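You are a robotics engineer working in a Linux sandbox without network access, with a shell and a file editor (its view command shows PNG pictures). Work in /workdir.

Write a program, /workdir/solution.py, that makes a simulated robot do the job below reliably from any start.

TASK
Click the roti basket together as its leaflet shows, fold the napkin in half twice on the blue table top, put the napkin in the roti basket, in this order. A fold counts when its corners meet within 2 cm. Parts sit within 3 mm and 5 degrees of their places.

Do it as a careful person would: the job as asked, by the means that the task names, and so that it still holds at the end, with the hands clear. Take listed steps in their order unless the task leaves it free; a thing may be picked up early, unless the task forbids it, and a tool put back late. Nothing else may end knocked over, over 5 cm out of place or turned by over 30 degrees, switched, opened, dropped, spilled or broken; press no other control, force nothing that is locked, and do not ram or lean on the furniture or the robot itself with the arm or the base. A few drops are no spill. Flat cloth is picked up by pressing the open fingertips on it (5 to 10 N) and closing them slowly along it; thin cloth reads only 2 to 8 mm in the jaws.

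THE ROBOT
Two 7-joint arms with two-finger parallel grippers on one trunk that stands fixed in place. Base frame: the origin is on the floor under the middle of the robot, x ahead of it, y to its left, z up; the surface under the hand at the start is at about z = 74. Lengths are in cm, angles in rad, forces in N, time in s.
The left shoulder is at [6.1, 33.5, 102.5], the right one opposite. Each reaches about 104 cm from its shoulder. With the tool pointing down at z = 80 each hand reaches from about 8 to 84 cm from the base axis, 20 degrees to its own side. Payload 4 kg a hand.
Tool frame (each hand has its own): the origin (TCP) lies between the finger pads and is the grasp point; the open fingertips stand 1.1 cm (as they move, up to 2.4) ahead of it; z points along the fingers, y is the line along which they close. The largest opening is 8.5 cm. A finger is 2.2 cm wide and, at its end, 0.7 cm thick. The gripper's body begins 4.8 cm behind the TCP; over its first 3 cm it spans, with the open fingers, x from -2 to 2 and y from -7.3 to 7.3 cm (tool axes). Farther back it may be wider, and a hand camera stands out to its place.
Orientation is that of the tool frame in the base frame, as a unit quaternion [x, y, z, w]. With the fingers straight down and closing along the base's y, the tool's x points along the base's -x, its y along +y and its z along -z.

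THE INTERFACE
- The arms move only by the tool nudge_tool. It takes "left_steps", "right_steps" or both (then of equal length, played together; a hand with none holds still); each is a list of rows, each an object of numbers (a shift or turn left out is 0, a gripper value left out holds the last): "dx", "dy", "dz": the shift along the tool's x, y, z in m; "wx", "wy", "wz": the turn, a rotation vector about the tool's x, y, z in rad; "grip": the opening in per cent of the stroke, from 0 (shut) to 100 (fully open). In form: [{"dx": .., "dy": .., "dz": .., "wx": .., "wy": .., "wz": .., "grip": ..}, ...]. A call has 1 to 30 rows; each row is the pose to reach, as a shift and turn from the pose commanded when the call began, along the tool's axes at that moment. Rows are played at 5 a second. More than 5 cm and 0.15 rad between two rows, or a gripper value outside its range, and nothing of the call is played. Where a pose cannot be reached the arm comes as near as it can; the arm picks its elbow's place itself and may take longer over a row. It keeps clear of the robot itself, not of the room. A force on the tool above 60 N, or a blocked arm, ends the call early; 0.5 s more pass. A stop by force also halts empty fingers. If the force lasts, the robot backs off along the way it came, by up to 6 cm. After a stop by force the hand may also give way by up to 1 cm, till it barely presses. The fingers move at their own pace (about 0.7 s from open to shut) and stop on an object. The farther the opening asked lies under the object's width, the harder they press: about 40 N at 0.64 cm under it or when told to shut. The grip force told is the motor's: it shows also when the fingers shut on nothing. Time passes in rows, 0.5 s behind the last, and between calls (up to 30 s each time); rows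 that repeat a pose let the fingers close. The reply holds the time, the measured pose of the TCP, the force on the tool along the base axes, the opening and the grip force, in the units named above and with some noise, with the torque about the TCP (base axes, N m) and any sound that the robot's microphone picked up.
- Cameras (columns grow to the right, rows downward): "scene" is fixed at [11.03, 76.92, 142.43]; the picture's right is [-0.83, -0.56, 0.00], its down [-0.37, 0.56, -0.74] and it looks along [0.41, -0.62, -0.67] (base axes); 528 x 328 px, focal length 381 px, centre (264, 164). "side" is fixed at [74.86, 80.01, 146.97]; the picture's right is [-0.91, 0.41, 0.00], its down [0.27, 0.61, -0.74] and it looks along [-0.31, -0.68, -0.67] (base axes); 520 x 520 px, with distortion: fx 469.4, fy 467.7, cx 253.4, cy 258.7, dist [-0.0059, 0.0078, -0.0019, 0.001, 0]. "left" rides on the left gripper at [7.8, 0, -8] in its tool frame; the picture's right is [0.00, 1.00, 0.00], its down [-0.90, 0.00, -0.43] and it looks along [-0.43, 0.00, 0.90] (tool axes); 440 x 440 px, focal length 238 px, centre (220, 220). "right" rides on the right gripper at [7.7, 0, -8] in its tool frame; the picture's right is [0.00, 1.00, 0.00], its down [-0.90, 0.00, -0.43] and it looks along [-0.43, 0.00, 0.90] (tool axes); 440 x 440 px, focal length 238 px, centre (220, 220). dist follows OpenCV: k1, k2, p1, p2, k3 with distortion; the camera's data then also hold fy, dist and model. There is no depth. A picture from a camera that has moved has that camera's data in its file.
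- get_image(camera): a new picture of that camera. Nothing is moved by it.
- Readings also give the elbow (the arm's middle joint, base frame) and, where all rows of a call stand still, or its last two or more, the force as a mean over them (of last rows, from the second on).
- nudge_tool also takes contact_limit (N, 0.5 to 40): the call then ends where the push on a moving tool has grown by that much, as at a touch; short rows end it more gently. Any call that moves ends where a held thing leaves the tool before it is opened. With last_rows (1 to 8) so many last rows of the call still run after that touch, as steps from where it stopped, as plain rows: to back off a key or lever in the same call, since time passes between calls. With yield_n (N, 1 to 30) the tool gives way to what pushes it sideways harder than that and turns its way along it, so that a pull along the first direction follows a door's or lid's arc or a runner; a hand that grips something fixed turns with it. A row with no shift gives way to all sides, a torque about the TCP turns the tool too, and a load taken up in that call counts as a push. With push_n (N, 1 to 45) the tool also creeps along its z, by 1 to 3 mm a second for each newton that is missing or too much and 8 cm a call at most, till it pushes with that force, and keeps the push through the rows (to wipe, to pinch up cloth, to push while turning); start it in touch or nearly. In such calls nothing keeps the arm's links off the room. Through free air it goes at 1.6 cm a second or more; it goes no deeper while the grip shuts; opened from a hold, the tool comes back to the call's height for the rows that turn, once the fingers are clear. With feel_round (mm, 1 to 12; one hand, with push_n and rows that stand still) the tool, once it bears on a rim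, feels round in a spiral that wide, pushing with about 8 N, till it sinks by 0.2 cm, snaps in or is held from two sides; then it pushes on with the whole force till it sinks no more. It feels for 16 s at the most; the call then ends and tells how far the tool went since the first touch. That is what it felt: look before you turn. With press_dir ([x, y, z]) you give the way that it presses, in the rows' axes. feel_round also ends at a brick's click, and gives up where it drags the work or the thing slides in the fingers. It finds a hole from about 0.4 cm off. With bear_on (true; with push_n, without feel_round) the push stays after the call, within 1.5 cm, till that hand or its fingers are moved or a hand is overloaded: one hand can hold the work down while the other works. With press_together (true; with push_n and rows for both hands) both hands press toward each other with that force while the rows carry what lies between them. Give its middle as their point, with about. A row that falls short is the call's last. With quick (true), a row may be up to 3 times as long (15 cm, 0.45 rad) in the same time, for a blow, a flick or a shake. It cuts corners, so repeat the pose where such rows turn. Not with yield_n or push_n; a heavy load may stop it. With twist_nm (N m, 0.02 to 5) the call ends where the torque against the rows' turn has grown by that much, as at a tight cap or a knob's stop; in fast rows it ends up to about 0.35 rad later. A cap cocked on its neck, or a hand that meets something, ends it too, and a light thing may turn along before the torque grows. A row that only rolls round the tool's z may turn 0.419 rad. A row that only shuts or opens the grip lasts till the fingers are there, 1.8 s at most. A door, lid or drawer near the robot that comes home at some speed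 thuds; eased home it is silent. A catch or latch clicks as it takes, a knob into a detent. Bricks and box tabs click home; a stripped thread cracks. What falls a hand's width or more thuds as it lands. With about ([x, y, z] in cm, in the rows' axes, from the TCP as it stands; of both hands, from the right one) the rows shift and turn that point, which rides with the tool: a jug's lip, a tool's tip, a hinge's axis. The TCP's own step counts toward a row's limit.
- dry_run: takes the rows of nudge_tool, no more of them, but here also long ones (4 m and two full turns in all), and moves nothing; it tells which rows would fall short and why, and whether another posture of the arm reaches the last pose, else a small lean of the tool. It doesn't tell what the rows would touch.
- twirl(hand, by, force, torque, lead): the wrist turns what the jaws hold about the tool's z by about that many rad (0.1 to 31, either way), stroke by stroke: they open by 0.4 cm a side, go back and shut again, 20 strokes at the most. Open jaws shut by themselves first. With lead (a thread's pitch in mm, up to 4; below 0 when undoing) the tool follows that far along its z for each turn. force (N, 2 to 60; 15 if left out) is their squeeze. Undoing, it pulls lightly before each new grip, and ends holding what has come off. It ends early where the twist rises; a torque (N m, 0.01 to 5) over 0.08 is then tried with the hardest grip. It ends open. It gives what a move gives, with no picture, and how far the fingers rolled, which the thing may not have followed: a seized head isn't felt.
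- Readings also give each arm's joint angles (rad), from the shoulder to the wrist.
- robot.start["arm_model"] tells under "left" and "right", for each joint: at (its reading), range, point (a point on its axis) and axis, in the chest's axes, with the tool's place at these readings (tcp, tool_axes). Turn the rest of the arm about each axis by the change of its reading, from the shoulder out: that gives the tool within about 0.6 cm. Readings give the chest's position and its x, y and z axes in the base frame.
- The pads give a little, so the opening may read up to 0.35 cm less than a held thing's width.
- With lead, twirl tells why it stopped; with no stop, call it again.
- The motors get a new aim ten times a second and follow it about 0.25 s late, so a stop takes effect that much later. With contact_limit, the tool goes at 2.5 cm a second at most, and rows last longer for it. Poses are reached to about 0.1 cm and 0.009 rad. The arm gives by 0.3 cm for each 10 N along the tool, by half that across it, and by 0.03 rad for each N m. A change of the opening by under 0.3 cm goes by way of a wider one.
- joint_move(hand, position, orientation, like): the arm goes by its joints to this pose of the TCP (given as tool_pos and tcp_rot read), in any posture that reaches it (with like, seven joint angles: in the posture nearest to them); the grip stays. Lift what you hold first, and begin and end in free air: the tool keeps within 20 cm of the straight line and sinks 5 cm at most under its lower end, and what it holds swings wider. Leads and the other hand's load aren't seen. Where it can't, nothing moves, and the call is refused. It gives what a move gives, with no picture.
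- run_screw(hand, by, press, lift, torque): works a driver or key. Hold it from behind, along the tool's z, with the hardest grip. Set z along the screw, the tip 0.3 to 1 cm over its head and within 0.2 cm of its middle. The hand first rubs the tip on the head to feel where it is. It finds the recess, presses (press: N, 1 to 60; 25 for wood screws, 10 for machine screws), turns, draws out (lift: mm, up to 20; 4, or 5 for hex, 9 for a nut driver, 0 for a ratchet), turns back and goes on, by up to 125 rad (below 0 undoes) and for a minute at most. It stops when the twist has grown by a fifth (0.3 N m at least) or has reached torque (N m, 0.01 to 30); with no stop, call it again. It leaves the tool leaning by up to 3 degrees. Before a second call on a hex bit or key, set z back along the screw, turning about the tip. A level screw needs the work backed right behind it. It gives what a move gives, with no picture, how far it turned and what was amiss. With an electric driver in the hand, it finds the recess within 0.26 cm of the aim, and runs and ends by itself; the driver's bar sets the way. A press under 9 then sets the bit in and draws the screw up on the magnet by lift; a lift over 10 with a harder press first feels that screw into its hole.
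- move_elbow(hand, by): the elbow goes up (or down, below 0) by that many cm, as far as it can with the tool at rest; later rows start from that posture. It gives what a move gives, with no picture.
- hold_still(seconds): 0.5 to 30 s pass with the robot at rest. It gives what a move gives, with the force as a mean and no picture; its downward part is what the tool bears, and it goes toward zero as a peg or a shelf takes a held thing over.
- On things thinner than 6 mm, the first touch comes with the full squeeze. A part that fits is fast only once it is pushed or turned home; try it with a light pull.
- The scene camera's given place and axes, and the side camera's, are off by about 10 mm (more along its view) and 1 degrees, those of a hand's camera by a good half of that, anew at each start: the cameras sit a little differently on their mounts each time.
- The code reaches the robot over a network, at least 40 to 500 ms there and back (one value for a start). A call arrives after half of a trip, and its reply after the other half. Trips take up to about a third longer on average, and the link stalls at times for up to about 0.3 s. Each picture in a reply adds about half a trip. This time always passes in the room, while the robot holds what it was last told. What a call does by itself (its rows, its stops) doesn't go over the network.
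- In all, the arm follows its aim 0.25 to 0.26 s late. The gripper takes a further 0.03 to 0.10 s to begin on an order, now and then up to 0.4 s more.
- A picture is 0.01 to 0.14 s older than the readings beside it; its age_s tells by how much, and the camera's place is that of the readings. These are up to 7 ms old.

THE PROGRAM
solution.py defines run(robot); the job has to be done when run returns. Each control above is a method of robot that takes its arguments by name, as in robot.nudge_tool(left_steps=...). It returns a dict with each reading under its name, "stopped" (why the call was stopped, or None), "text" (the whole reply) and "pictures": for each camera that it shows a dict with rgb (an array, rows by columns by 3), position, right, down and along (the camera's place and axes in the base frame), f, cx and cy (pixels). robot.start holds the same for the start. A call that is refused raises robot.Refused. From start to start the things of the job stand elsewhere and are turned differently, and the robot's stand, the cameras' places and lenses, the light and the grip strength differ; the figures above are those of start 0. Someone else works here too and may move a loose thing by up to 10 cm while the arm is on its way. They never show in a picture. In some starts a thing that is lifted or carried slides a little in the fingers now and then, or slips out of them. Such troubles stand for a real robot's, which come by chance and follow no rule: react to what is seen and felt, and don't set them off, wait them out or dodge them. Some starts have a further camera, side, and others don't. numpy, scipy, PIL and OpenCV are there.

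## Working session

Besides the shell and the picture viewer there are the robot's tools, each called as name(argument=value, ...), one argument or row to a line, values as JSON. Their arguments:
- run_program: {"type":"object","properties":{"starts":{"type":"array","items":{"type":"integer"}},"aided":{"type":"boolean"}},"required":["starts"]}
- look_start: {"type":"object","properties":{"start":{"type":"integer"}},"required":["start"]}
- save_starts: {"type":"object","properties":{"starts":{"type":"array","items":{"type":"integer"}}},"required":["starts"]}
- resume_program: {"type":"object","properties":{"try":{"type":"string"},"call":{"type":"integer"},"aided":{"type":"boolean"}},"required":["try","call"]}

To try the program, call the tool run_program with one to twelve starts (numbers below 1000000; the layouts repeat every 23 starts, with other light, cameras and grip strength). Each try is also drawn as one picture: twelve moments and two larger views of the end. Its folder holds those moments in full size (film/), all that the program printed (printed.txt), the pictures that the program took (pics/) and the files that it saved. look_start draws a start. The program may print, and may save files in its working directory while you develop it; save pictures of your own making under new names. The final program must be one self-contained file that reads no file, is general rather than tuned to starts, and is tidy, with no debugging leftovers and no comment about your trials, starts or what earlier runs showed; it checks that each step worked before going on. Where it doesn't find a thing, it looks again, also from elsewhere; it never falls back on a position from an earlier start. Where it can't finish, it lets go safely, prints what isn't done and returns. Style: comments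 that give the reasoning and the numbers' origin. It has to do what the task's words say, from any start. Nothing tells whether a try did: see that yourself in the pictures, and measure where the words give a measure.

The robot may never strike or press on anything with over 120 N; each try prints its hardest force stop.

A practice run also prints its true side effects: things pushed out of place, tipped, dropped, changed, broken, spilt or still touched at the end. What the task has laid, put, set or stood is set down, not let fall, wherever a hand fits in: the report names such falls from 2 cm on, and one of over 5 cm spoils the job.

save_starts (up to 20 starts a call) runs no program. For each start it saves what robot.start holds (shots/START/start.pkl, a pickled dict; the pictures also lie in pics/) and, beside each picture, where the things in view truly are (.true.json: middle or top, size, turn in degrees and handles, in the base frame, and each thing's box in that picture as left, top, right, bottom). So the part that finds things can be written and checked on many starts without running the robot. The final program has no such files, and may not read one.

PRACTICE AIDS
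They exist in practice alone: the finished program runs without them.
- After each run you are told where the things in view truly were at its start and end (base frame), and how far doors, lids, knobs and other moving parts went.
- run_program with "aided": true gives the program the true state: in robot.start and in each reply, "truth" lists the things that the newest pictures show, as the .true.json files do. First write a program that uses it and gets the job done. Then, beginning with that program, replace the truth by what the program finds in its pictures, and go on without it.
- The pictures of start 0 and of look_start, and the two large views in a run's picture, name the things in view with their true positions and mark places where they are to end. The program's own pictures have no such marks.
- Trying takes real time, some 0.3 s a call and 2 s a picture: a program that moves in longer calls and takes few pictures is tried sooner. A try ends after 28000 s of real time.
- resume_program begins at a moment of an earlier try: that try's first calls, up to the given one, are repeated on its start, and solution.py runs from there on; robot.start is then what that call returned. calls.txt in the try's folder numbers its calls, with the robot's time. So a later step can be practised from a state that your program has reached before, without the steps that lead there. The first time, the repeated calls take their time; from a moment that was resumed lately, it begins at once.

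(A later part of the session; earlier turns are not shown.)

```bash
cd /workdir && cat p4_basket.py
```

```text
# ------------------------------------------------------------------ assembly

# How a part is handled; lengths are measured in pictures and by touch.
# seats: its places in the basket's frame.
# tips: where the fingertips hold it, over its origin.
# width: what the opening then reads; gape: the opening on the way to it.
# entry: how far over its seat it first can touch the basket.
# carry: the height at which it passes over all that is on the table by then.
# pitches, rolls: leans of the tool along and across it that still hold it well.
Part = namedtuple("Part", "shape seats tips width gape entry carry pitches rolls")

# In the leaflet's order. A grid is held by its fin and only laid in; trims
# and handles snap in.
GRIDS = Part(GRID, [flat(x, 0, 90, 1.2) for x in (-5.05, 5.05)],
             0.2, 0.4, 2.4, 4.1, 81.8, (0, -12, 12), (0,))
TRIMS = Part(TRIM, [flat(0, y, 0, 5.0) for y in (-10.13, 10.13)],
             -1.05, 1.2, 2.4, 1.0, 82.0, (0, -10, 10, 20, 30), (0, -10, 10, -20, 20))
HANDLES = Part(HANDLE, [flat(x, 0, 90, 8.1) for x in (-10.9, 10.9)],
               -1.1, 1.0, 2.8, 1.4, 88.5, (0, -15, 15, -25, 25, -35, 35),
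               (0, -15, 15, -25, 25, -35, 35))

# take, hold: the tool in the part's frame as it comes to it and as it holds it.
# goal: the part's pose in the base frame; seat: None for a stop on the table.
Plan = namedtuple("Plan", "cost hand take hold goal seat")
AWKWARD = 2.0   # a plan that costs more is near the end of reach, or near a thing


def grasps(part):
    """The ways to hold a part, as (cost, take, hold)."""
    for side, pitch, roll in itertools.product((0, 180), part.pitches, part.rolls):
        # A camera that hangs low looks along the part and misses a slide.
        cost = (abs(pitch) + abs(roll)) / 40 + max(0, -pitch - 15) / 25
        rolled = turn([1, 0, 0], roll)
        if part is HANDLES:
            hold = Pose([0, 0, 0], rolled @ down(side, pitch)).backed(TIP + part.tips)
            yield cost, hold, hold
            continue
        # A leaning finger's corner is lower than the middle of its tip.
        hold = tips_at((part.tips + 1.1 * abs(np.sin(np.radians(pitch)))) * UP, down(side, pitch))
        # Rolled fingers tip a trim over its lower edge as they close.
        foot = flat(0, 0, 0, -part.shape.rest)
        take = foot @ Pose([0, 0, 0], rolled) @ foot.inverse() @ hold
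        yield cost, take if roll else hold, hold


class Assembly:
    """Puts the basket together."""

    def __init__(self, scene):
        self.scene, self.arms = scene, scene.arms

    # Planning

    def effort(self, hand, poses, points=None, skip=()):
        """The cost of having the hand at these poses; `points` on the tool
        have to be clear of the things at the first."""
        strain = max(self.arms.strain(hand, pose) for pose in poses)
        across = poses[0].p[1] * (1 if hand == "right" else -1)
        cost = strain ** 2 + 20 * max(0, strain - 0.85) + max(0, across - 15) / 50
        if points is not None and cost < 6 * AWKWARD:
            cost += 5 * max(0, 0.7 - self.scene.clearance(poses[0].point(points), skip))
        return cost

    def swing(self, hand, hold, start, goal, step=3.5):
        """Tool poses that carry a thing level from start to goal. Of the two
        ways round it takes the one that is easier on the wrist."""
        short, ways = wrap(goal.yaw - start.yaw), []
        for angle in (short, short - np.copysign(360, short)):
            count = int(max(distance(start, goal) / step, abs(angle) / (2 * step))) + 1
            poses = [Pose(start.p + f * (goal.p - start.p), turn(UP, f * angle) @ start.R) @ hold
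                     for f in np.arange(1, count + 1) / count]
            ways.append((self.effort(hand, poses) + abs(angle) / 600, poses))
        return min(ways, key=lambda way: way[0])

    def lift(self, part, pose):
        """The shifts that take a part up from the table. A grid that may have
        the napkin's edge on it is drawn out from under it first."""
        napkin, out = self.scene.loose[NAPKIN][0], np.zeros(3)
        on_table = pose.p[2] < TABLE + GRID.rest + 0.1
        if part.shape is GRID and on_table and overlap(GRID, pose, NAPKIN, napkin, 0.3):
            out[1] = np.copysign(4, pose.p[1] - napkin.p[1])
        return [2 * UP, 2 * UP + out, (part.carry - pose.p[2]) * UP + out]

    def takes(self, part, pose, rolled=True):
        """Plans that end with the part in the hand."""
        body, lifted, plans = gripper(part.gape), self.lift(part, pose)[-1], []
        for hand, (cost, take, hold) in itertools.product(HANDS, grasps(part)):
            if rolled or take is hold:
                tool = pose @ take
                cost += self.effort(hand, [tool, tool.shifted(lifted)], body, (pose, HOLDER))
                plans.append(Plan(cost, hand, take, hold, None, None))
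        return sorted(plans, key=lambda plan: plan.cost)

    def extend(self, part, pose, plans, seat):
        """The best of the plans, led on to a seat."""
        basket, body, options = self.scene.basket, gripper(part.gape), []
        for plan, flip in itertools.product(plans, (0, 180)):
            goal = basket @ seat @ flat(0, 0, flip, 0)
            tool = goal @ plan.hold
            poses = [tool, tool.backed(4.5), tool.shifted((part.carry - goal.p[2]) * UP),
                     tool.shifted(self.aside(part, goal, plan.hold))]
            cost = self.effort(plan.hand, poses, body[body[:, 2] < -4], (pose,))
            options.append(plan._replace(cost=plan.cost + cost, goal=goal, seat=seat))
        options.sort(key=lambda plan: plan.cost)
        return min((plan._replace(cost=plan.cost + self.swing(
            plan.hand, plan.hold, pose, plan.goal, 12)[0] / 2) for plan in options[:8]),
            key=lambda plan: plan.cost)

    def stopover(self, part, pose, seats):
        """A plan to a free spot from which the part can be put in directly."""
        scene, shape = self.scene, part.shape
        upright = [hold for cost, _, hold in grasps(part) if cost == 0]
        first = [plan for plan in self.takes(part, pose) if plan.cost < 6 * AWKWARD][:4]
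        spots = []
        for x, y, yaw in itertools.product(range(4, 45, 2), range(-54, 40, 2), range(0, 180, 30)):
            spot = flat(scene.near_edge + x, y, yaw, TABLE + shape.rest)
            corners = spot.point(shape.box)
            if corners[:, 0].min() < scene.near_edge + 2.5 or distance(spot, pose) > 45:
                continue
            # A trim is taken too low to be set on the cloth; a grid is not.
            cloth = overlap(shape, spot, NAPKIN, scene.loose[NAPKIN][0], 1)
            if cloth and part is TRIMS or any(
                    overlap(shape, spot, other, at, 3 if part is TRIMS else 1)
                    for other, at in scene.things() if other is not NAPKIN and at is not pose):
                continue
            reach = min(self.effort("right", [spot @ hold]) for hold in upright)
            spots.append((reach + (cloth > 0) + cloth / 200 + distance(spot, pose) / 60,
                          spot.shifted(0.15 * (cloth > 0) * UP)))
        plans = []
        for cost, spot in sorted(spots, key=lambda s: s[0])[:15]:
            second = self.takes(part, spot, rolled=False)
            cost += min(self.extend(part, spot, second, seat).cost for seat in seats)
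            for plan, flip in itertools.product(first, (0, 180)):
                goal = spot @ flat(0, 0, flip, 0)
                more = self.effort(plan.hand, [goal @ plan.hold], gripper(part.gape), (pose,))
                more += self.swing(plan.hand, plan.hold, pose, goal, 12)[0] / 2
                plans.append(plan._replace(cost=plan.cost + cost + more, goal=goal))
        return min(plans, key=lambda plan: plan.cost, default=None)

    def choose(self, part, seats):
        """The next part and its plan. The one nearest to the basket goes first,
        as it is most in the way, to a seat that leaves the other a good one."""
        poses = sorted(self.scene.loose[part.shape], key=lambda p: distance(p, self.scene.basket))
        table = []
        for pose in poses:
            takes = self.takes(part, pose, rolled=False)
            table.append([self.extend(part, pose, takes, seat) for seat in seats])
        order = min(itertools.permutations(range(len(seats))), key=lambda order: sum(
            min(row[k].cost, np.inf if part is HANDLES else 4 * AWKWARD)
            for row, k in zip(table, order)))
        plan = table[0][order[0]]
        if plan.cost > AWKWARD and part is not HANDLES:
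            stop = self.stopover(part, poses[0], seats)
            if stop and stop.cost + 0.5 < plan.cost:
                plan = stop
        return poses[0], plan

    # Handling

    def approach(self, hand, shape, pose, take, gape):
        """Brings the open fingers round a thing, looking twice on the way.
        Returns its pose, or None if it has been moved and needs a new plan."""
        arms, scene = self.arms, self.scene
        scene.clear_way_for(hand)
        arms.travel(hand, (pose @ take).backed(8), STROKE)
        for find, leeway, backs in ((scene.locate, 3, (4, 2.2)), (scene.refine, 0.6, (1.8,))):
            seen = find(scene.hide_seated(scene.look(hand)), shape, pose)
            if distance(seen, pose) > leeway or abs(wrap(seen.yaw - pose.yaw)) > 5 * leeway:
                return None
            pose = seen
            if not arms.move(hand, *((pose @ take).backed(back) for back in backs),
                             step=1, grip=gape, contact_limit=6):
                break
        else:
            arms.move(hand, pose @ take, step=0.3, contact_limit=3)
        if np.linalg.norm(arms.pose(hand).p - (pose @ take).p) > 0.6:
            raise Mishap(f"the fingers were stopped short of a {shape.name}")
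        return pose

    def close_on(self, hand, shape, width):
        self.arms.grip([hand], 0)
        if abs(self.arms.opening(hand) - width) > 0.22:
            raise Mishap(f"the fingers missed a {shape.name}")

    def pick(self, part, pose, plan):
        """Closes the fingers on the part. Returns its pose in the camera's frame."""
        arms, scene, hand = self.arms, self.scene, plan.hand
        if plan.take is not plan.hold:
            # The lower of two rolled fingers meets the table first, and it
            # rises as they close.
            arms.grip([hand], part.width + 0.5)
            arms.move(hand, pose @ plan.take, step=0.2, contact_limit=2)
        if arms.reply["stopped"]:
            arms.go(hand, arms.pose(hand).shifted(0.1 * UP))
        self.close_on(hand, part.shape, part.width)
        scene.loose[part.shape].pop(0)
        view = scene.look(hand)
        seen = view.tool @ plan.hold.inverse()
        if plan.take is plan.hold:
            tilt = 2.0 if part is HANDLES else 0.1   # it has play in its holder
            seen = fit(view, part.shape, pose, [0.3, 0.3, 0.03, tilt, 0.1, 3])[0]
        return view.camera.inverse() @ seen

    def carry(self, part, plan, start, goal):
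        """Lifts the held part and takes it over the things to above the goal."""
        arms, hand = self.arms, plan.hand
        *first, last = self.lift(part, start)
        tool = arms.pose(hand)
        arms.go(hand, *map(tool.shifted, first), step=0.5)
        # It turns only where it has room in front of the leaflet.
        x, y, z = start.p + last
        start = flat(min(x, self.scene.near_edge + 33), y, start.yaw, z)
        way = self.swing(hand, plan.hold, start, Pose(at_height(goal.p, z), goal.R))[1]
        if not arms.move(hand, tool.shifted(last), start @ plan.hold, *way, step=3.5):
            if arms.reply["stopped"]:
                arms.fail(hand)
            arms.travel(hand, way[-1])

    def set_down(self, part, plan):
        """From above the plan's goal on the table."""
        arms, hand, tool = self.arms, plan.hand, plan.goal @ plan.hold
        arms.go(hand, tool.shifted(1.8 * UP), step=2)
        arms.move(hand, tool.shifted(0.05 * UP), step=0.2, contact_limit=2)
        self.scene.loose[part.shape].append(plan.goal)
        self.let_go(hand, part.gape)

    def let_go(self, hand, gape):
        self.arms.grip([hand], gape)
        self.arms.go(hand, self.arms.pose(hand).backed(4.5), step=1.5)

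    def aside(self, part, goal, hold):
        """From a seat to where the camera sees the held part against the plain
        table, 3 cm outside the wall. A grid's holes show against anything; it
        comes down nearer to the middle, where only its ends are near a wall."""
        rise = (part.entry + 0.7) * UP
        out = unit(at_height(goal.p - self.scene.basket.p, 0))
        if part is GRIDS:
            return rise - 0.5 * out
        camera = (goal @ hold).point(CAMERA) + rise
        sights = goal.p + rise - camera - np.outer((0, part.shape.rest), UP)
        behind = camera + sights * (TABLE - camera[2]) / sights[:, 2:]
        return rise + out * np.clip(3 - min((behind - goal.p) @ out), 0, 8)

    def measure_held(self, view, part, guesses, margin):
        """The part's pose in the camera's frame. It may have slid along the pads,
        but that is believed only if the support is then better by `margin`."""
        axes, fits = view.tool.R, []
        roll = 2.0 if part is HANDLES else 0.3   # a round bar rolls in the pads
        for held in guesses:
            pose, support = fit(view, part.shape, view.camera @ held,
                                [0.05, 0.03, 0.05, roll, 0.5, 0.3], axes, (4, 2))
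            fits.append((support + margin, pose))
        for x, z in ((0, 0), (-0.7, 0), (0.7, 0), (0, -0.6), (0, 0.6)):
            start = (view.camera @ guesses[-1]).shifted(axes @ [x, 0, z])
            fits.append(fit(view, part.shape, start, [0.5, 0.03, 0.5, 2 * roll, 5, 0.5], axes)[::-1])
        return view.camera.inverse() @ max(fits, key=lambda f: f[0])[1]

    def aim(self, view, part, held, seat, find):
        """The tool's pose that seats the held part. Part and basket are taken
        in the same picture, so errors of the arm and the camera drop out."""
        scene, pose = self.scene, view.camera @ held
        scene.hide_seated(view).hide(part.shape.bodies, pose)
        goal = aligned(find(view, BASKET, scene.basket) @ seat, pose)
        return goal @ pose.inverse() @ view.tool

    def insert(self, part, plan, held):
        """From above the seat; measures anew after each try that is blocked."""
        arms, scene, hand = self.arms, self.scene, plan.hand
        guesses = [held]
        for attempt in range(8):
            goal = aligned(scene.basket @ plan.seat, plan.goal)
            aside = self.aside(part, goal, plan.hold)
            arms.go(hand, (goal @ plan.hold).shifted(aside), step=2)
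            view = scene.look(hand)
            held = self.measure_held(view, part, guesses, 0.04 if attempt % 2 else 0.15)
            guesses = [guesses[0], held]
            try:
                tool = self.aim(view, part, held, plan.seat, scene.refine)
                over = aside if part is GRIDS else (part.entry + 0.6) * UP
                arms.go(hand, tool.shifted(over), step=2)
                # A trim or handle now hides the wall that it is to go on.
                find = scene.refine if part is GRIDS else scene.confirm
                tool = self.aim(scene.look(hand), part, held, plan.seat, find)
            except Mishap:
                if arms.reply["stopped"]:
                    raise
                arms.go(hand, view.tool.shifted(3 * UP), view.tool.shifted(3 * UP).backed(15))
                self.aim(scene.look(hand), part, held, plan.seat, scene.locate)
                continue
            out = unit(at_height(goal.p - scene.basket.p, 0))
            if self.seat(hand, part, tool, over, out, attempt):
                scene.seated.append((part.shape, plan.seat))
                return self.let_go(hand, part.gape)
            back = at_height(over, 0.3)
            arms.go(hand, arms.pose(hand).shifted(back), tool.shifted(over), step=0.4)
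        raise Trouble(f"a {part.shape.name} does not go into its place")

    def seat(self, hand, part, tool, over, out, attempt):
        """Lowers the part by touch. Returns whether it is home."""
        arms, snaps = self.arms, self.arms.snaps

        def short():
            if "left the tool" in (arms.reply["stopped"] or ""):
                arms.fail(hand)
            return arms.pose(hand).p[2] - tool.p[2]

        def lower(*shifts, limit=3):
            arms.move(hand, *map(tool.shifted, shifts), step=0.17, contact_limit=limit)
            return short()

        if part is GRIDS:
            # Between the wall and the rib in the middle it has only 0.3 cm of
            # play, so it is laid against the wall first; the basket may slide.
            if lower(over - 0.2 * UP, at_height(over, 1.0)) > 1.3:
                return False
            arms.go(hand, tool.shifted(0.8 * UP + 0.45 * out), step=0.25)
            return lower(0.7 * UP + 0.28 * out, -0.1 * UP + 0.28 * out) < 0.2
        if lower(over - 0.2 * UP, -0.1 * UP) > 0.4 and arms.snaps == snaps:
            # It stands on an edge. A plain push would twist it out of the pads.
            arms.nudge(**{hand + "_steps": [{}] * 4}, push_n=10, feel_round=min(3 + attempt, 5),
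                       press_dir=(-UP @ tool.R).tolist())
        if short() < 0.4 and arms.snaps == snaps:
            # It snaps at under 10 N, for which the arm gives 0.3 cm.
            lower(arms.pose(hand).p - tool.p - 0.6 * UP, limit=14)
        if arms.snaps == snaps:
            arms.nudge(**{hand + "_steps": [{}]})   # a late snap is told with the next call
        return arms.snaps > snaps

    def install(self, part):
        """Brings both parts of a kind to their seats."""
        scene = self.scene
        for _ in range(12):
            taken = [seat for _, seat in scene.seated]
            seats = [seat for seat in part.seats if seat not in taken]
            if not seats:
                return
            pose, plan = self.choose(part, seats)
            if plan.cost > 2.5 * AWKWARD and overlap(part.shape, pose, BASKET, scene.basket, 4):
                self.move_basket(self.spot_with_room())
                continue
            if plan.cost > 6 * AWKWARD:
                raise Trouble(f"a {part.shape.name} is out of reach")
            try:
                pose = self.approach(plan.hand, part.shape, pose, plan.take, part.gape)
                if pose is None:
                    continue
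                held = self.pick(part, pose, plan)
                if plan.seat:
                    aside = self.aside(part, plan.goal, plan.hold)
                    self.carry(part, plan, pose, plan.goal.shifted(aside))
                    self.insert(part, plan, held)
                else:
                    self.carry(part, plan, pose, plan.goal)
                    self.set_down(part, plan)
            except Mishap as mishap:
                print(f"{mishap}; looking again")
                self.let_go(plan.hand, part.gape)
                scene.survey({BASKET: 1, part.shape: len(seats)})
        raise Trouble(f"the {part.shape.name}s could not be put in")

    def spot_with_room(self):
        """A place near the basket's that leaves room for fingers all round it."""
        scene = self.scene

        def crowding(spot):
            x, y, _ = spot.point(BASKET.box).min(0)
            cost = 50 * (max(0, scene.near_edge + 1 - x) + max(0, scene.right_end + 4 - y))
            for shape, pose in scene.things():
                if pose in scene.loose[shape] and shape is not BASKET:
                    cost += 20 * overlap(shape, pose, BASKET, spot, 1)
                    cost += overlap(shape, pose, BASKET, spot, 5) * (shape is not NAPKIN)
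            return cost + distance(spot, scene.basket)

        return min((scene.basket.shifted(cm * heading(way))
                    for cm in (4, 7) for way in range(0, 360, 30)), key=crowding)

    def move_basket(self, goal):
        """The right hand takes the basket by the middle of a wall with sockets,
        0.5 cm over the grids, and carries it just clear of the table."""
        arms, scene, hand = self.arms, self.scene, "right"
        for _ in range(5):
            options = []
            for wall, side, lean, flip in itertools.product(
                    (-10.1, 10.1), (90, -90), (0, 12, -12), (0, 180)):
                hold = tips_at([wall, 0, 1.7 + abs(lean) / 50], down(side, lean))
                end = goal @ flat(0, 0, flip, 0)
                cost = self.effort(hand, [scene.basket @ hold], gripper(3.2), (BASKET, GRID, TRIM))
                cost += self.swing(hand, hold, scene.basket, end, 12)[0] + abs(lean) / 20
                options.append((cost + (flip > 0) * 9 * (goal.R == scene.basket.R).all(), hold, end))
            _, hold, end = min(options, key=lambda option: option[0])
            try:
                start = self.approach(hand, BASKET, scene.basket, hold, 3.2)
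                if start is None:
                    continue
                self.close_on(hand, BASKET, 0.3)
                # It turns 3 cm farther from the napkin, which its corners would sweep.
                berth = 3 * (abs(wrap(end.yaw - start.yaw)) > 15)
                wide = end.shifted([0, -berth, 1.4])
                away = start.shifted([0, min(0, wide.p[1] - start.p[1]) * (berth > 0), 1.4])
                arms.go(hand, start.shifted(1.4 * UP) @ hold, step=0.4)
                arms.go(hand, away @ hold, *self.swing(hand, hold, away, wide, 2)[1],
                        end.shifted(1.4 * UP) @ hold, step=2)
                arms.move(hand, end @ hold, step=0.3, contact_limit=6)
                scene.loose[BASKET] = [end]
                self.let_go(hand, 3.2)
                arms.go(hand, (end @ hold).backed(9), grip=STROKE)
                if distance(scene.locate(scene.hide_seated(scene.look(hand)), BASKET, end), end) < 2:
                    return
            except Mishap as mishap:
                print(f"{mishap}; looking again")
                self.let_go(hand, 3.2)
                scene.survey({BASKET: 1})
        raise Trouble("the basket could not be moved")
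```

```bash
cd /workdir && cat p2_vision.py
```

```text
# ------------------------------------------------------------------ pictures

def small_pose(numbers):
    """A shift in cm and a rotation vector in degrees."""
    axes = Rotation.from_rotvec(np.radians(numbers[3:])).as_matrix()
    return Pose(numbers[:3], axes)


def ramp(value, low, high):
    return np.clip((value - low) / (high - low), 0, 1)


def read(image, pixels):
    """The image's values at a table of pixels; 0 outside of it."""
    table = np.clip(pixels, -9, 9999).astype(np.float32).reshape(-1, *pixels.shape[-2:])
    if not table.size:
        return np.zeros(pixels.shape[:-1])
    values = cv2.remap(image, table[..., 0], table[..., 1], cv2.INTER_LINEAR)
    return values.reshape(pixels.shape[:-1] + image.shape[2:])


def lattice(middle, half, cell):
    """Points of a level square about `middle`; rows run along x."""
    steps = np.arange(-round(half / cell), round(half / cell) + 1) * cell
    return middle + np.stack(np.broadcast_arrays(steps[:, None], steps, 0.0), -1)


def peak_offset(before, peak, after):
    return 0.5 * (before - after) / np.minimum(before - 2 * peak + after, -1e-9)


def largest_patch(mask):
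    _, labels, stats, _ = cv2.connectedComponentsWithStats(mask.astype(np.uint8))
    if len(stats) < 2:
        return mask
    return labels == 1 + stats[1:, cv2.CC_STAT_AREA].argmax()


def colours(rgb):
    """Maps from 0 to 1 of the colours of the job's things. Ratios of channels
    do not change with the light's strength. Once the table top is balanced to
    a fixed blue, (R-G)/(R+G) is 0.53 on the basket and 0.2 at most elsewhere;
    (B-R)/(B+R) is 0.24 on the table, -0.11 on cream parts, -0.33 on wood."""
    rgb = cv2.GaussianBlur(rgb, (0, 0), 0.6) + 2
    table = rgb[(rgb[..., 2] > 1.3 * rgb[..., 0]) & (rgb[..., 1] > 50)]
    if len(table) > 0.03 * rgb[..., 0].size:
        rgb *= [0.755, 1, 1.235] / np.median(table / table[:, 1:2], axis=0)
    r, g, b = cv2.split(rgb)
    blue = ramp((b - r) / (b + r), 0.03, 0.15) * ramp(g, 25, 40)
    red = ramp((r - g) / (r + g), 0.27, 0.43)
    tan = ramp((r - b) / (r + b), 0.18, 0.28) * (1 - red)
    pale = ramp(1 - blue - red - tan, 0, 1) * ramp(g, 60, 95)
    # Warm light turns a cream part nearly tan, and its shaded side is dim.
    cream = (1 - blue - red) * (1 - 0.7 * ramp((r - b) / (r + b), 0.24, 0.32)) * ramp(g, 30, 50)
    relief = np.tanh(8 * (g / cv2.GaussianBlur(g, (0, 0), 6) - 1))
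    return dict(blue=blue, red=red, tan=tan, cream=cream, pale=pale, relief=relief)


def fingers(opening):
    """Corners of the palm, the pads and the linkages in the tool's frame."""
    gap, tip = opening / 2, tip_ahead(opening)
    # Back from the tip, inner side, outer side, half width; from pictures.
    pad = [(0, gap, gap + 0.7, 1.1), (3.7, gap, gap + 1.1, 1.2)]
    linkage = [(3.7, gap + 0.3, gap + 1.2, 1.3), (4.9, gap + 0.4, gap + 3.2, 1.5),
               (8.6, 0.9, 6.6, 1.6)]
    palm = block((-2, 2), (-3, 3), (-7, -5.3))
    return [palm] + [np.array([(x, sign * y, tip - back) for back, *sides, half in body
                               for x in (-half, half) for y in sides])
                     for sign in (1, -1) for body in (pad, linkage)]


class View:
    """A hand camera's picture. `mount` sets the camera's told place right."""

    def __init__(self, picture, mount, tool, opening):
        self.rgb = picture["rgb"].astype(np.float32)
        self.focal = picture["f"]
        # The told centre counts from the picture's corner, OpenCV from the
        # middle of the first pixel.
        self.centre = np.array([picture["cx"], picture["cy"]]) - 0.5
        axes = np.column_stack([picture[k] for k in ("right", "down", "along")])
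        self.told = Pose(picture["position"], Rotation.from_matrix(axes).as_matrix())
        self.camera = self.told @ mount
        self.tool = tool
        self.clear = np.ones(self.rgb.shape[:2], np.float32)
        self.hide(fingers(opening), tool)
        self.colour = {name: seen * self.clear
                       for name, seen in colours(self.rgb).items()}

    def project(self, points):
        local = self.camera.local(points)
        depth = np.maximum(local[..., 2:], 1e-3)
        return local[..., :2] / depth * self.focal + self.centre

    def cast(self, pixels, z):
        """Where the rays through the pixels meet the level z."""
        slope = (pixels - self.centre) / self.focal
        rays = np.insert(slope, 2, 1.0, axis=-1) @ self.camera.R.T
        return self.camera.p + rays * ((z - self.camera.p[2]) / rays[..., 2:])

    def sample(self, image, points):
        return read(image, self.project(points))

    def hull(self, points):
        """The corners, in order, of a convex body's picture: their numbers and
        pixels. A body that reaches behind the camera has none."""
        if self.camera.local(points)[:, 2].min() < 1:
            return np.zeros(0, int), np.zeros((0, 2))
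        pixels = self.project(points)
        order = cv2.convexHull(pixels.astype(np.float32), returnPoints=False)[:, 0]
        return order, pixels[order]

    def hide(self, bodies, pose):
        """Marks the picture of a thing as no use for what lies behind it."""
        for body in bodies:
            corners = self.hull(pose.point(body))[1].round().astype(np.int32)
            if len(corners):
                cv2.fillConvexPoly(self.clear, corners, 0)
                cv2.polylines(self.clear, [corners], True, 0, 3)


# -------------------------------------------------------------------- shapes

class Shape:
    """How a thing looks, in its own frame; sizes are measured in pictures.

    rest: height of the origin when the thing stands on the table.
    size: half its length, half its width, and its top over the origin.
    sure: the least score and support (see search and fit) of a true sight.
    marks: (colour, weight, points on one level), to find it by.
    bodies: corners of its convex pieces, to measure it by. They have `colour`.
    backdrop: further pieces, whose own edges are no use.
    yaws: the turns that it may have."""

    def __init__(self, name, rest, size, sure, marks, bodies=(), colour=None,
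                 backdrop=(), yaws=range(0, 180, 3)):
        self.name, self.rest, self.sure, self.marks = name, rest, sure, marks
        self.yaws = yaws
        self.half, self.top = size[:2], size[2]
        self.bodies, self.colour, self.backdrop = bodies, colour, backdrop
        self.box = block((-size[0], size[0]), (-size[1], size[1]), (-rest, self.top))


def spread(xs, ys, z=0.0):
    return np.array([(x, y, z) for x in xs for y in ys], float)


def frame(half_x, half_y, z, step=0.7):
    """Points round a rectangle."""
    points = []
    for way in (0, 90, 180, 270):
        depth, half = (half_y, half_x) if way % 180 else (half_x, half_y)
        count = round(2 * half / step)
        for along in half * ((2 * np.arange(count) + 1) / count - 1):
            points.append(depth * heading(way) + along * heading(way + 90) + z * UP)
    return np.array(points)


def block(xs, ys, zs, bevel=0.0):
    """Corners of a box between these bounds, its edges bevelled."""
    corners = np.array(list(itertools.product(xs, ys, zs)), float)
    inward = bevel * np.sign(corners.mean(0) - corners)
    return np.vstack([corners + inward * way for way in 1 - np.eye(3)]) if bevel else corners


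def ring(middle, radius, axes=np.eye(3)):
    return Pose(middle, axes).point([radius * heading(a) for a in range(0, 360, 15)])


def post(x, y, radius, zs):
    return np.vstack([ring([x, y, z], radius) for z in zs])


def basket_shape():
    """Origin under the floor's middle, x to a wall with sockets."""
    sockets = spread((-10.9, 10.9), (-3.2, 3.2), 4.5)
    rings = np.vstack([sockets + 0.5 * heading(a) for a in range(0, 360, 60)])
    marks = [("red", 1.3, spread((-10.1, 10.1), np.arange(-10, 10.1, 0.5), 4.5)),
             ("red", 0.3, rings), ("red", -0.3, rings[:, [1, 0, 2]]),
             ("red", -0.6, frame(10.9, 10.9, 4.5)), ("red", -0.6, frame(10.9, 10.9, 0))]
    bodies = [post(x, y, 0.8, (2.8, 4.5)) for x, y, _ in sockets]
    bodies += [post(x, y, 0.3, (0, 4.48)) for x, y, _ in spread((-10.1, 10.1), (-10.1, 10.1))]
    # The walls come in pieces, as some of them may be behind the camera.
    pieces = [(flat(0, 0, way, 0), (y - 2.2, y + 2.2))
              for way in range(0, 360, 90) for y in range(-8, 9, 4)]
    bodies += [side.point(block((10, 10.31), ys, (0, 4.5), 0.09)) for side, ys in pieces]
    floor = [side.point(block((9.3, 10.2), ys, (0, 0.1))) for side, ys in pieces]
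    return Shape("basket", 0.0, (11.7, 10.4, 4.5), (0.55, 0.4), marks, bodies, "red", floor)


def grid_shape():
    """Origin on the plate's top, x along it. It has 15 by 7 holes, a fin on
    top, and a rail under each outer row of holes."""
    along, across = np.arange(-7, 8) * 1.262, np.arange(-3, 4) * 1.274
    holes = spread(along, across[1:-1])
    holes = holes[(abs(holes[:, 0]) > 3) | (holes[:, 1] != 0)]
    crossings = spread(along[1:] - 0.63, across[1:] - 0.64)
    marks = [("relief", 0.35, crossings), ("relief", -0.35, holes),
             ("pale", 0.3, frame(9.5, 4.5, 0)), ("pale", -0.3, frame(10.4, 5.4, 0))]
    xs, ys = (np.r_[-end, np.add.outer(middles, (-0.33, 0.33)).ravel(), end]
              for end, middles in ((9.77, along), (4.78, across)))
    bodies = [block(bar, ys[[0, -1]], (0, 0)) for bar in xs.reshape(-1, 2)]
    bodies += [block(xs[[0, -1]], bar, (0, 0)) for bar in ys.reshape(-1, 2)]
    bodies.append(block((-2.2, 2.2), (-0.2, 0.2), (0, 0.9)))
    rails = [block((-9.5, 9.5), (y - 0.3, y + 0.3), (-0.8, 0)) for y in (-3.85, 3.85)]
    return Shape("grid", 0.8, (9.8, 4.8, 0.9), (0.6, 0.2), marks, bodies, "pale", rails)


def trim_shape():
    """Origin on the top, x along it. It is a channel, open below."""
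    along, across = np.arange(-8.2, 8.3, 0.2), (-0.3, 0, 0.3)
    top, beside = spread(along, across, -0.3), spread(along, (-1.5, 1.5), -0.3)
    marks = [("pale", 0.6, top), ("tan", -0.5, top), ("blue", 0.4, beside),
             ("red", 0.4, beside), ("pale", -0.3, beside),
             ("pale", -0.2, spread((-9.2, -8.9, 8.9, 9.2), across, -0.3))]
    bodies = [block((-8.5, 8.5), (-0.6, 0.6), (-0.6, 0.02), 0.08)]
    bodies += [block((-8.5, 8.5), (0.2 * lip, 0.59 * lip), (-1.3, -0.3)) for lip in (-1, 1)]
    return Shape("trim", 1.3, (8.5, 0.6, 0), (0.75, 0.7), marks, bodies, "cream")


def handle_shape():
    """Origin on the bar's axis, x along it; it rests in its holder. Each leg
    ends in a collar and a peg."""
    centre = np.array([1.8, 0, -1.42])
    bend = [turn([0, 1, 0], a) for a in range(90, 181, 15)]
    rings = [ring([0, 0, 0], 0.51, bend[0]), ring([3.22, 0, -3.4], 0.51)]
    rings[1:1] = [ring(centre - 1.42 * axes[:, 0], 0.51, axes) for axes in bend]
    half = [np.vstack(pair) for pair in zip(rings, rings[1:])]
    half += [post(3.22, 0, 0.7, (-3.34, -3.57)),
             np.vstack([post(3.22, 0, 0.42, (-3.5, -4.68)), ring([3.22, 0, -4.97], 0.1)])]
    bodies = half + [body * [-1, 1, 1] for body in half]
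    return Shape("handle", 5.25, (3.9, 0.7, 0.5), (0, 0.4), [], bodies, "cream")


def holder_shape():
    """The wooden block that the handles stand in; origin on its top, x along
    their bars."""
    marks = [("tan", 0.75, spread(np.arange(-3.8, 3.9, 0.4), (-5.6, -1.5, 0, 1.5, 5.6))),
             ("blue", 0.35, frame(5.2, 6.9, 0)), ("tan", -0.75, frame(5.2, 6.9, 0)),
             ("blue", -0.35, frame(3.9, 5.6, 0))]
    return Shape("holder", 0.8, (4.3, 6.0, 0), (0.7, 0), marks)


def napkin_shape():
    inside = spread(*[np.arange(-13.5, 14, 0.75)] * 2)
    marks = [("tan", 0.7, inside), ("pale", 0.3, inside), ("blue", -0.6, frame(14, 14, 0)),
             ("blue", 0.6, frame(16, 16, 0)), ("tan", -0.6, frame(16, 16, 0))]
    return Shape("napkin", 0.1, (15.2, 15.2, 0), (0.5, 0), marks)


def leaflet_shape():
    """The board that faces the robot and leans back by 36 degrees; origin in
    the middle of its foot, x along the foot, and the board toward -y. In front
    of it is the table or the napkin."""
    along = np.arange(-20.5, 21, 0.5)
    foot, front = spread(along, [-0.5], 0.7), spread(along, (0.7, 1.4, 2.1))
    marks = [("pale", 0.5, foot), ("tan", -0.7, foot),
             ("blue", 0.4, front), ("tan", 0.7, front), ("pale", -0.1, front)]
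    for z in (1, 4):
        board = spread(along, [-0.73 * z], z)
        marks += [("blue", -0.3, board), ("tan", -0.3, board),
                  ("pale", -0.15, spread((-22.5, -21.7, 21.7, 22.5), [-0.73 * z], z))]
    return Shape("leaflet", 0.0, (21, 0, 26.5), (0.5, 0), marks, yaws=range(63, 120, 3))


BASKET, GRID, TRIM, HANDLE = basket_shape(), grid_shape(), trim_shape(), handle_shape()
HOLDER, NAPKIN, LEAFLET = holder_shape(), napkin_shape(), leaflet_shape()


# ------------------------------------------------------------------- finding

def search(view, shape, middle, half, count=1):
    """The poses on the table within `half` of `middle` where the shape's marks
    fit best, each with its score, which is about 1 for a clear sight."""
    cell = 0.2 if max(shape.half) < 11 else 0.3
    size = int(max(np.hypot(*points.T[:2]).max() for *_, points in shape.marks) / cell) + 2
    half = round(half / cell) * cell
    maps = [view.sample(view.colour[colour], lattice(
        at_height(middle, TABLE + shape.rest + points[0, 2]), half + size * cell, cell))
        for colour, _, points in shape.marks]
    best, yaws = -9.0, 0.0
    for yaw in shape.yaws:
        score = 0
        for seen, (_, weight, points) in zip(maps, shape.marks):
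            cells = np.round((points @ turn(UP, yaw).T)[:, :2] / cell).astype(int)
            kernel = np.zeros((2 * size + 1,) * 2, np.float32)
            np.add.at(kernel, tuple(cells.T + size), weight / len(points))
            score = score + cv2.matchTemplate(seen, kernel, cv2.TM_CCORR)
        best, yaws = np.maximum(score, best), np.where(score > best, yaw, yaws)
    places, found = lattice(middle, half, cell), []
    for _ in range(count):
        at = np.unravel_index(best.argmax(), best.shape)
        pose = flat(*places[at][:2], yaws[at], TABLE + shape.rest)
        found.append((best[at], pose))
        taken = np.multiply(shape.half, (1.6, 1)) + 1.5
        best[(abs(pose.local(places)[..., :2]) < taken).all(-1)] = -9
    return found


def silhouette(view, shape, pose):
    """Points on the thing's outline, one in three pixels: in its own frame, in
    the picture, and the picture's direction out of the thing at each."""
    solid, sides = np.zeros_like(view.clear), [np.zeros((0, 10))]
    for number, body in enumerate([*shape.bodies, *shape.backdrop]):
        order, corners = view.hull(pose.point(body))
        if len(order):
            cv2.fillConvexPoly(solid, np.round(16 * corners).astype(np.int32), 1, shift=4)
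        if number < len(shape.bodies):
            start = np.hstack([body[order], corners])
            sides.append(np.hstack([start, np.roll(start, -1, 0) - start]))
    sides = np.vstack(sides)
    lengths = np.linalg.norm(sides[:, 8:], axis=1)
    ends = np.cumsum(lengths)
    way = np.arange(1.5, lengths.sum(), 3)
    side = np.searchsorted(ends, way)
    points = sides[side, :3] + sides[side, 5:8] * (1 - (ends[side] - way) / lengths[side])[:, None]
    pixels = view.project(pose.point(points))
    out = sides[side, :7:-1] * [1, -1] / lengths[side, None]
    keep = (read(solid, pixels + 2 * out) < 0.3) & (read(view.clear, pixels) > 0.99)
    view.ids = (side[keep], (1 - (ends[side] - way) / lengths[side])[keep], sides)  #DEV
    return points[keep], pixels[keep], out[keep]


def find_edges(view, colour, pixels, out, reach):
    """How far out from each pixel the colour ends, and how clearly. The colour
    tells which step in the picture is the edge; the step's steepest place,
    which blur does not shift, tells where it is."""
    offsets = np.arange(-reach - 2.5, reach + 2.6, 0.5)
    lines = pixels[:, None] + offsets[:, None] * out[:, None]
    rgb, own = read(view.rgb, lines), read(view.colour[colour], lines)
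    slope = np.linalg.norm(rgb[:, 2:] - rgb[:, :-2], axis=-1)
    before, here, after = slope[:, 3:-5], slope[:, 4:-4], slope[:, 5:-3]
    clearly = (own[:, :-10] - own[:, 10:]) * read(view.clear, lines)[:, 10:]
    clearly *= ramp(here, 4, 16) * (here >= before) * (here >= after)
    offsets = offsets[5:-5]
    column = (clearly * np.sqrt(here) * (1 - 0.4 * (offsets / reach) ** 2)).argmax(1)
    at = np.arange(len(pixels)), column
    fine = np.clip(peak_offset(before[at], here[at], after[at]), -1, 1)
    return offsets[column] + 0.5 * fine, ramp(clearly[at], 0.2, 0.7)


def fit(view, shape, pose, freedom, axes=None, reaches=(8, 4, 2)):
    """Moves the pose till the shape's outline lies on the picture's edges.
    `freedom` is how far it may be off along and about `axes`, or its own.
    Returns it with its support: the share of the outline that met an edge."""
    pivot = Pose(pose.p, pose.R if axes is None else axes)
    inner = pivot.inverse() @ pose

    def moved(numbers):
        return pivot @ small_pose(numbers[:6] * freedom) @ inner

    def gaps(numbers):
        # Blur and light swell or shrink the whole outline by about 0.25 pixels.
        return np.sum(view.project(moved(numbers).point(points)) * out, 1) + 0.25 * numbers[6] - goal

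    def misses(numbers):
        # Stray edges count little. All edges together weigh as much as 40
        # good to 0.3 pixels, since neighbours share their errors.
        soft = np.arcsinh(gaps(numbers) / (0.2 * reach)) * 0.2 * reach
        return np.r_[soft / 0.3 * np.sqrt(40 * weight / (weight.sum() + 20)), numbers]

    numbers = np.zeros(7)
    for reach in reaches:
        points, pixels, out = silhouette(view, shape, moved(numbers))
        if len(points) < 10:
            return pose, 0.0
        offset, weight = find_edges(view, shape.colour, pixels, out, reach)
        goal = np.sum(pixels * out, 1) + offset
        numbers = least_squares(misses, numbers, max_nfev=12).x
    # The few points on a thin thing's ends count as much as its long sides.
    met = weight * (abs(gaps(numbers)) < 1.2)
    quarter = np.round(np.arctan2(*out.T) / (np.pi / 2)) % 4
    view.last = (pixels, out, offset, weight, gaps(numbers), points)  #DEV
    return moved(numbers), np.mean([met[quarter == q].mean() for q in set(quarter)])


def table_bounds(views):
    """The blue top's near edge (x) and right end (y)."""
    points = lattice(np.array([65, 0, TABLE]), 90, 0.5)
    blue = np.max([view.sample(view.colour["blue"], points) for view in views], 0)
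    top = points[largest_patch(blue > 0.7)]
    if len(top) < 2000:
        raise Trouble("the blue table top is not in sight")
    return np.percentile(top[:, :2], 0.2, axis=0)


# --------------------------------------------------------------- calibration

def match_checks(views, pairs, middle, slack):
    """Pixels that show the same spot of the napkin in two views, as rows of
    (view, view, pixel, pixel); sought within `slack` mm of each other."""
    cell, half = 0.1, 14
    points = lattice(middle, 15, cell)
    maps, usable = [], []
    for view in views:
        checks = np.log(view.sample(view.rgb, points)[..., 2] + 10)
        maps.append(cv2.GaussianBlur(checks, (0, 0), 1) - cv2.GaussianBlur(checks, (0, 0), 6))
        cloth = view.sample(view.colour["tan"] + view.colour["pale"], points) > 0.5
        usable.append(cv2.erode(cloth.astype(np.uint8), np.ones((2 * half + 13,) * 2),
                                borderValue=0))
    rim = half + slack
    spots = np.arange(rim, len(points) - rim, 20)
    rows = []
    for (i, j), a, b in itertools.product(pairs, spots, spots):
        if not (usable[i][a, b] and usable[j][a, b]):
            continue
        likeness = cv2.matchTemplate(
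            maps[j][a - rim:a + rim + 1, b - rim:b + rim + 1],
            maps[i][a - half:a + half + 1, b - half:b + half + 1], cv2.TM_CCOEFF_NORMED)
        u, w = np.unravel_index(likeness.argmax(), likeness.shape)
        if likeness[u, w] > 0.8 and 0 < min(u, w) and max(u, w) < 2 * slack:
            shift = np.array([u - slack + peak_offset(*likeness[u - 1:u + 2, w]),
                              w - slack + peak_offset(*likeness[u, w - 1:w + 2]), 0])
            rows.append((i, j, *views[i].project(points[a, b]),
                         *views[j].project(points[a, b] + cell * shift)))
    return np.array(rows).reshape(-1, 6)


def fit_mount(views, middle):
    """The camera's error on its mount, as the one that makes all views of the
    flat, checked napkin agree; None if they don't. The checks repeat every
    3 cm, so views from like sides come first, and several depths are tried."""
    def misses(numbers):
        ends = np.zeros((2, len(rows), 3))
        for k, view in enumerate(views):
            view.camera = view.told @ small_pose(numbers)
            for end in (0, 1):
                own = rows[:, end] == k
                ends[end, own] = view.cast(rows[own, 2 + 2 * end:4 + 2 * end], middle[2])
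        return np.r_[(ends[0] - ends[1])[:, :2].ravel(), 0.03 * numbers]

    pairs = list(itertools.combinations(range(len(views)), 2))
    alike = [(i, j) for i, j in pairs if views[i].told.R[:, 0] @ views[j].told.R[:, 0] > 0.3]
    for depth in (0, -1.2, 1.2):
        numbers, rows = np.array([0, 0, depth, 0, 0, 0.0]), np.zeros((0, 6))
        for some, slack in ((alike, 14), (pairs, 12), (pairs, 6), (pairs, 3)):
            misses(numbers)
            rows = match_checks(views, some, middle, slack)
            numbers = least_squares(misses, numbers, loss="cauchy",
                                    f_scale=0.3 if slack > 10 else 0.03).x
        if np.sum(abs(misses(numbers)) < 0.04) > max(1.3 * len(rows), 700):
            return small_pose(numbers)
    return None
```

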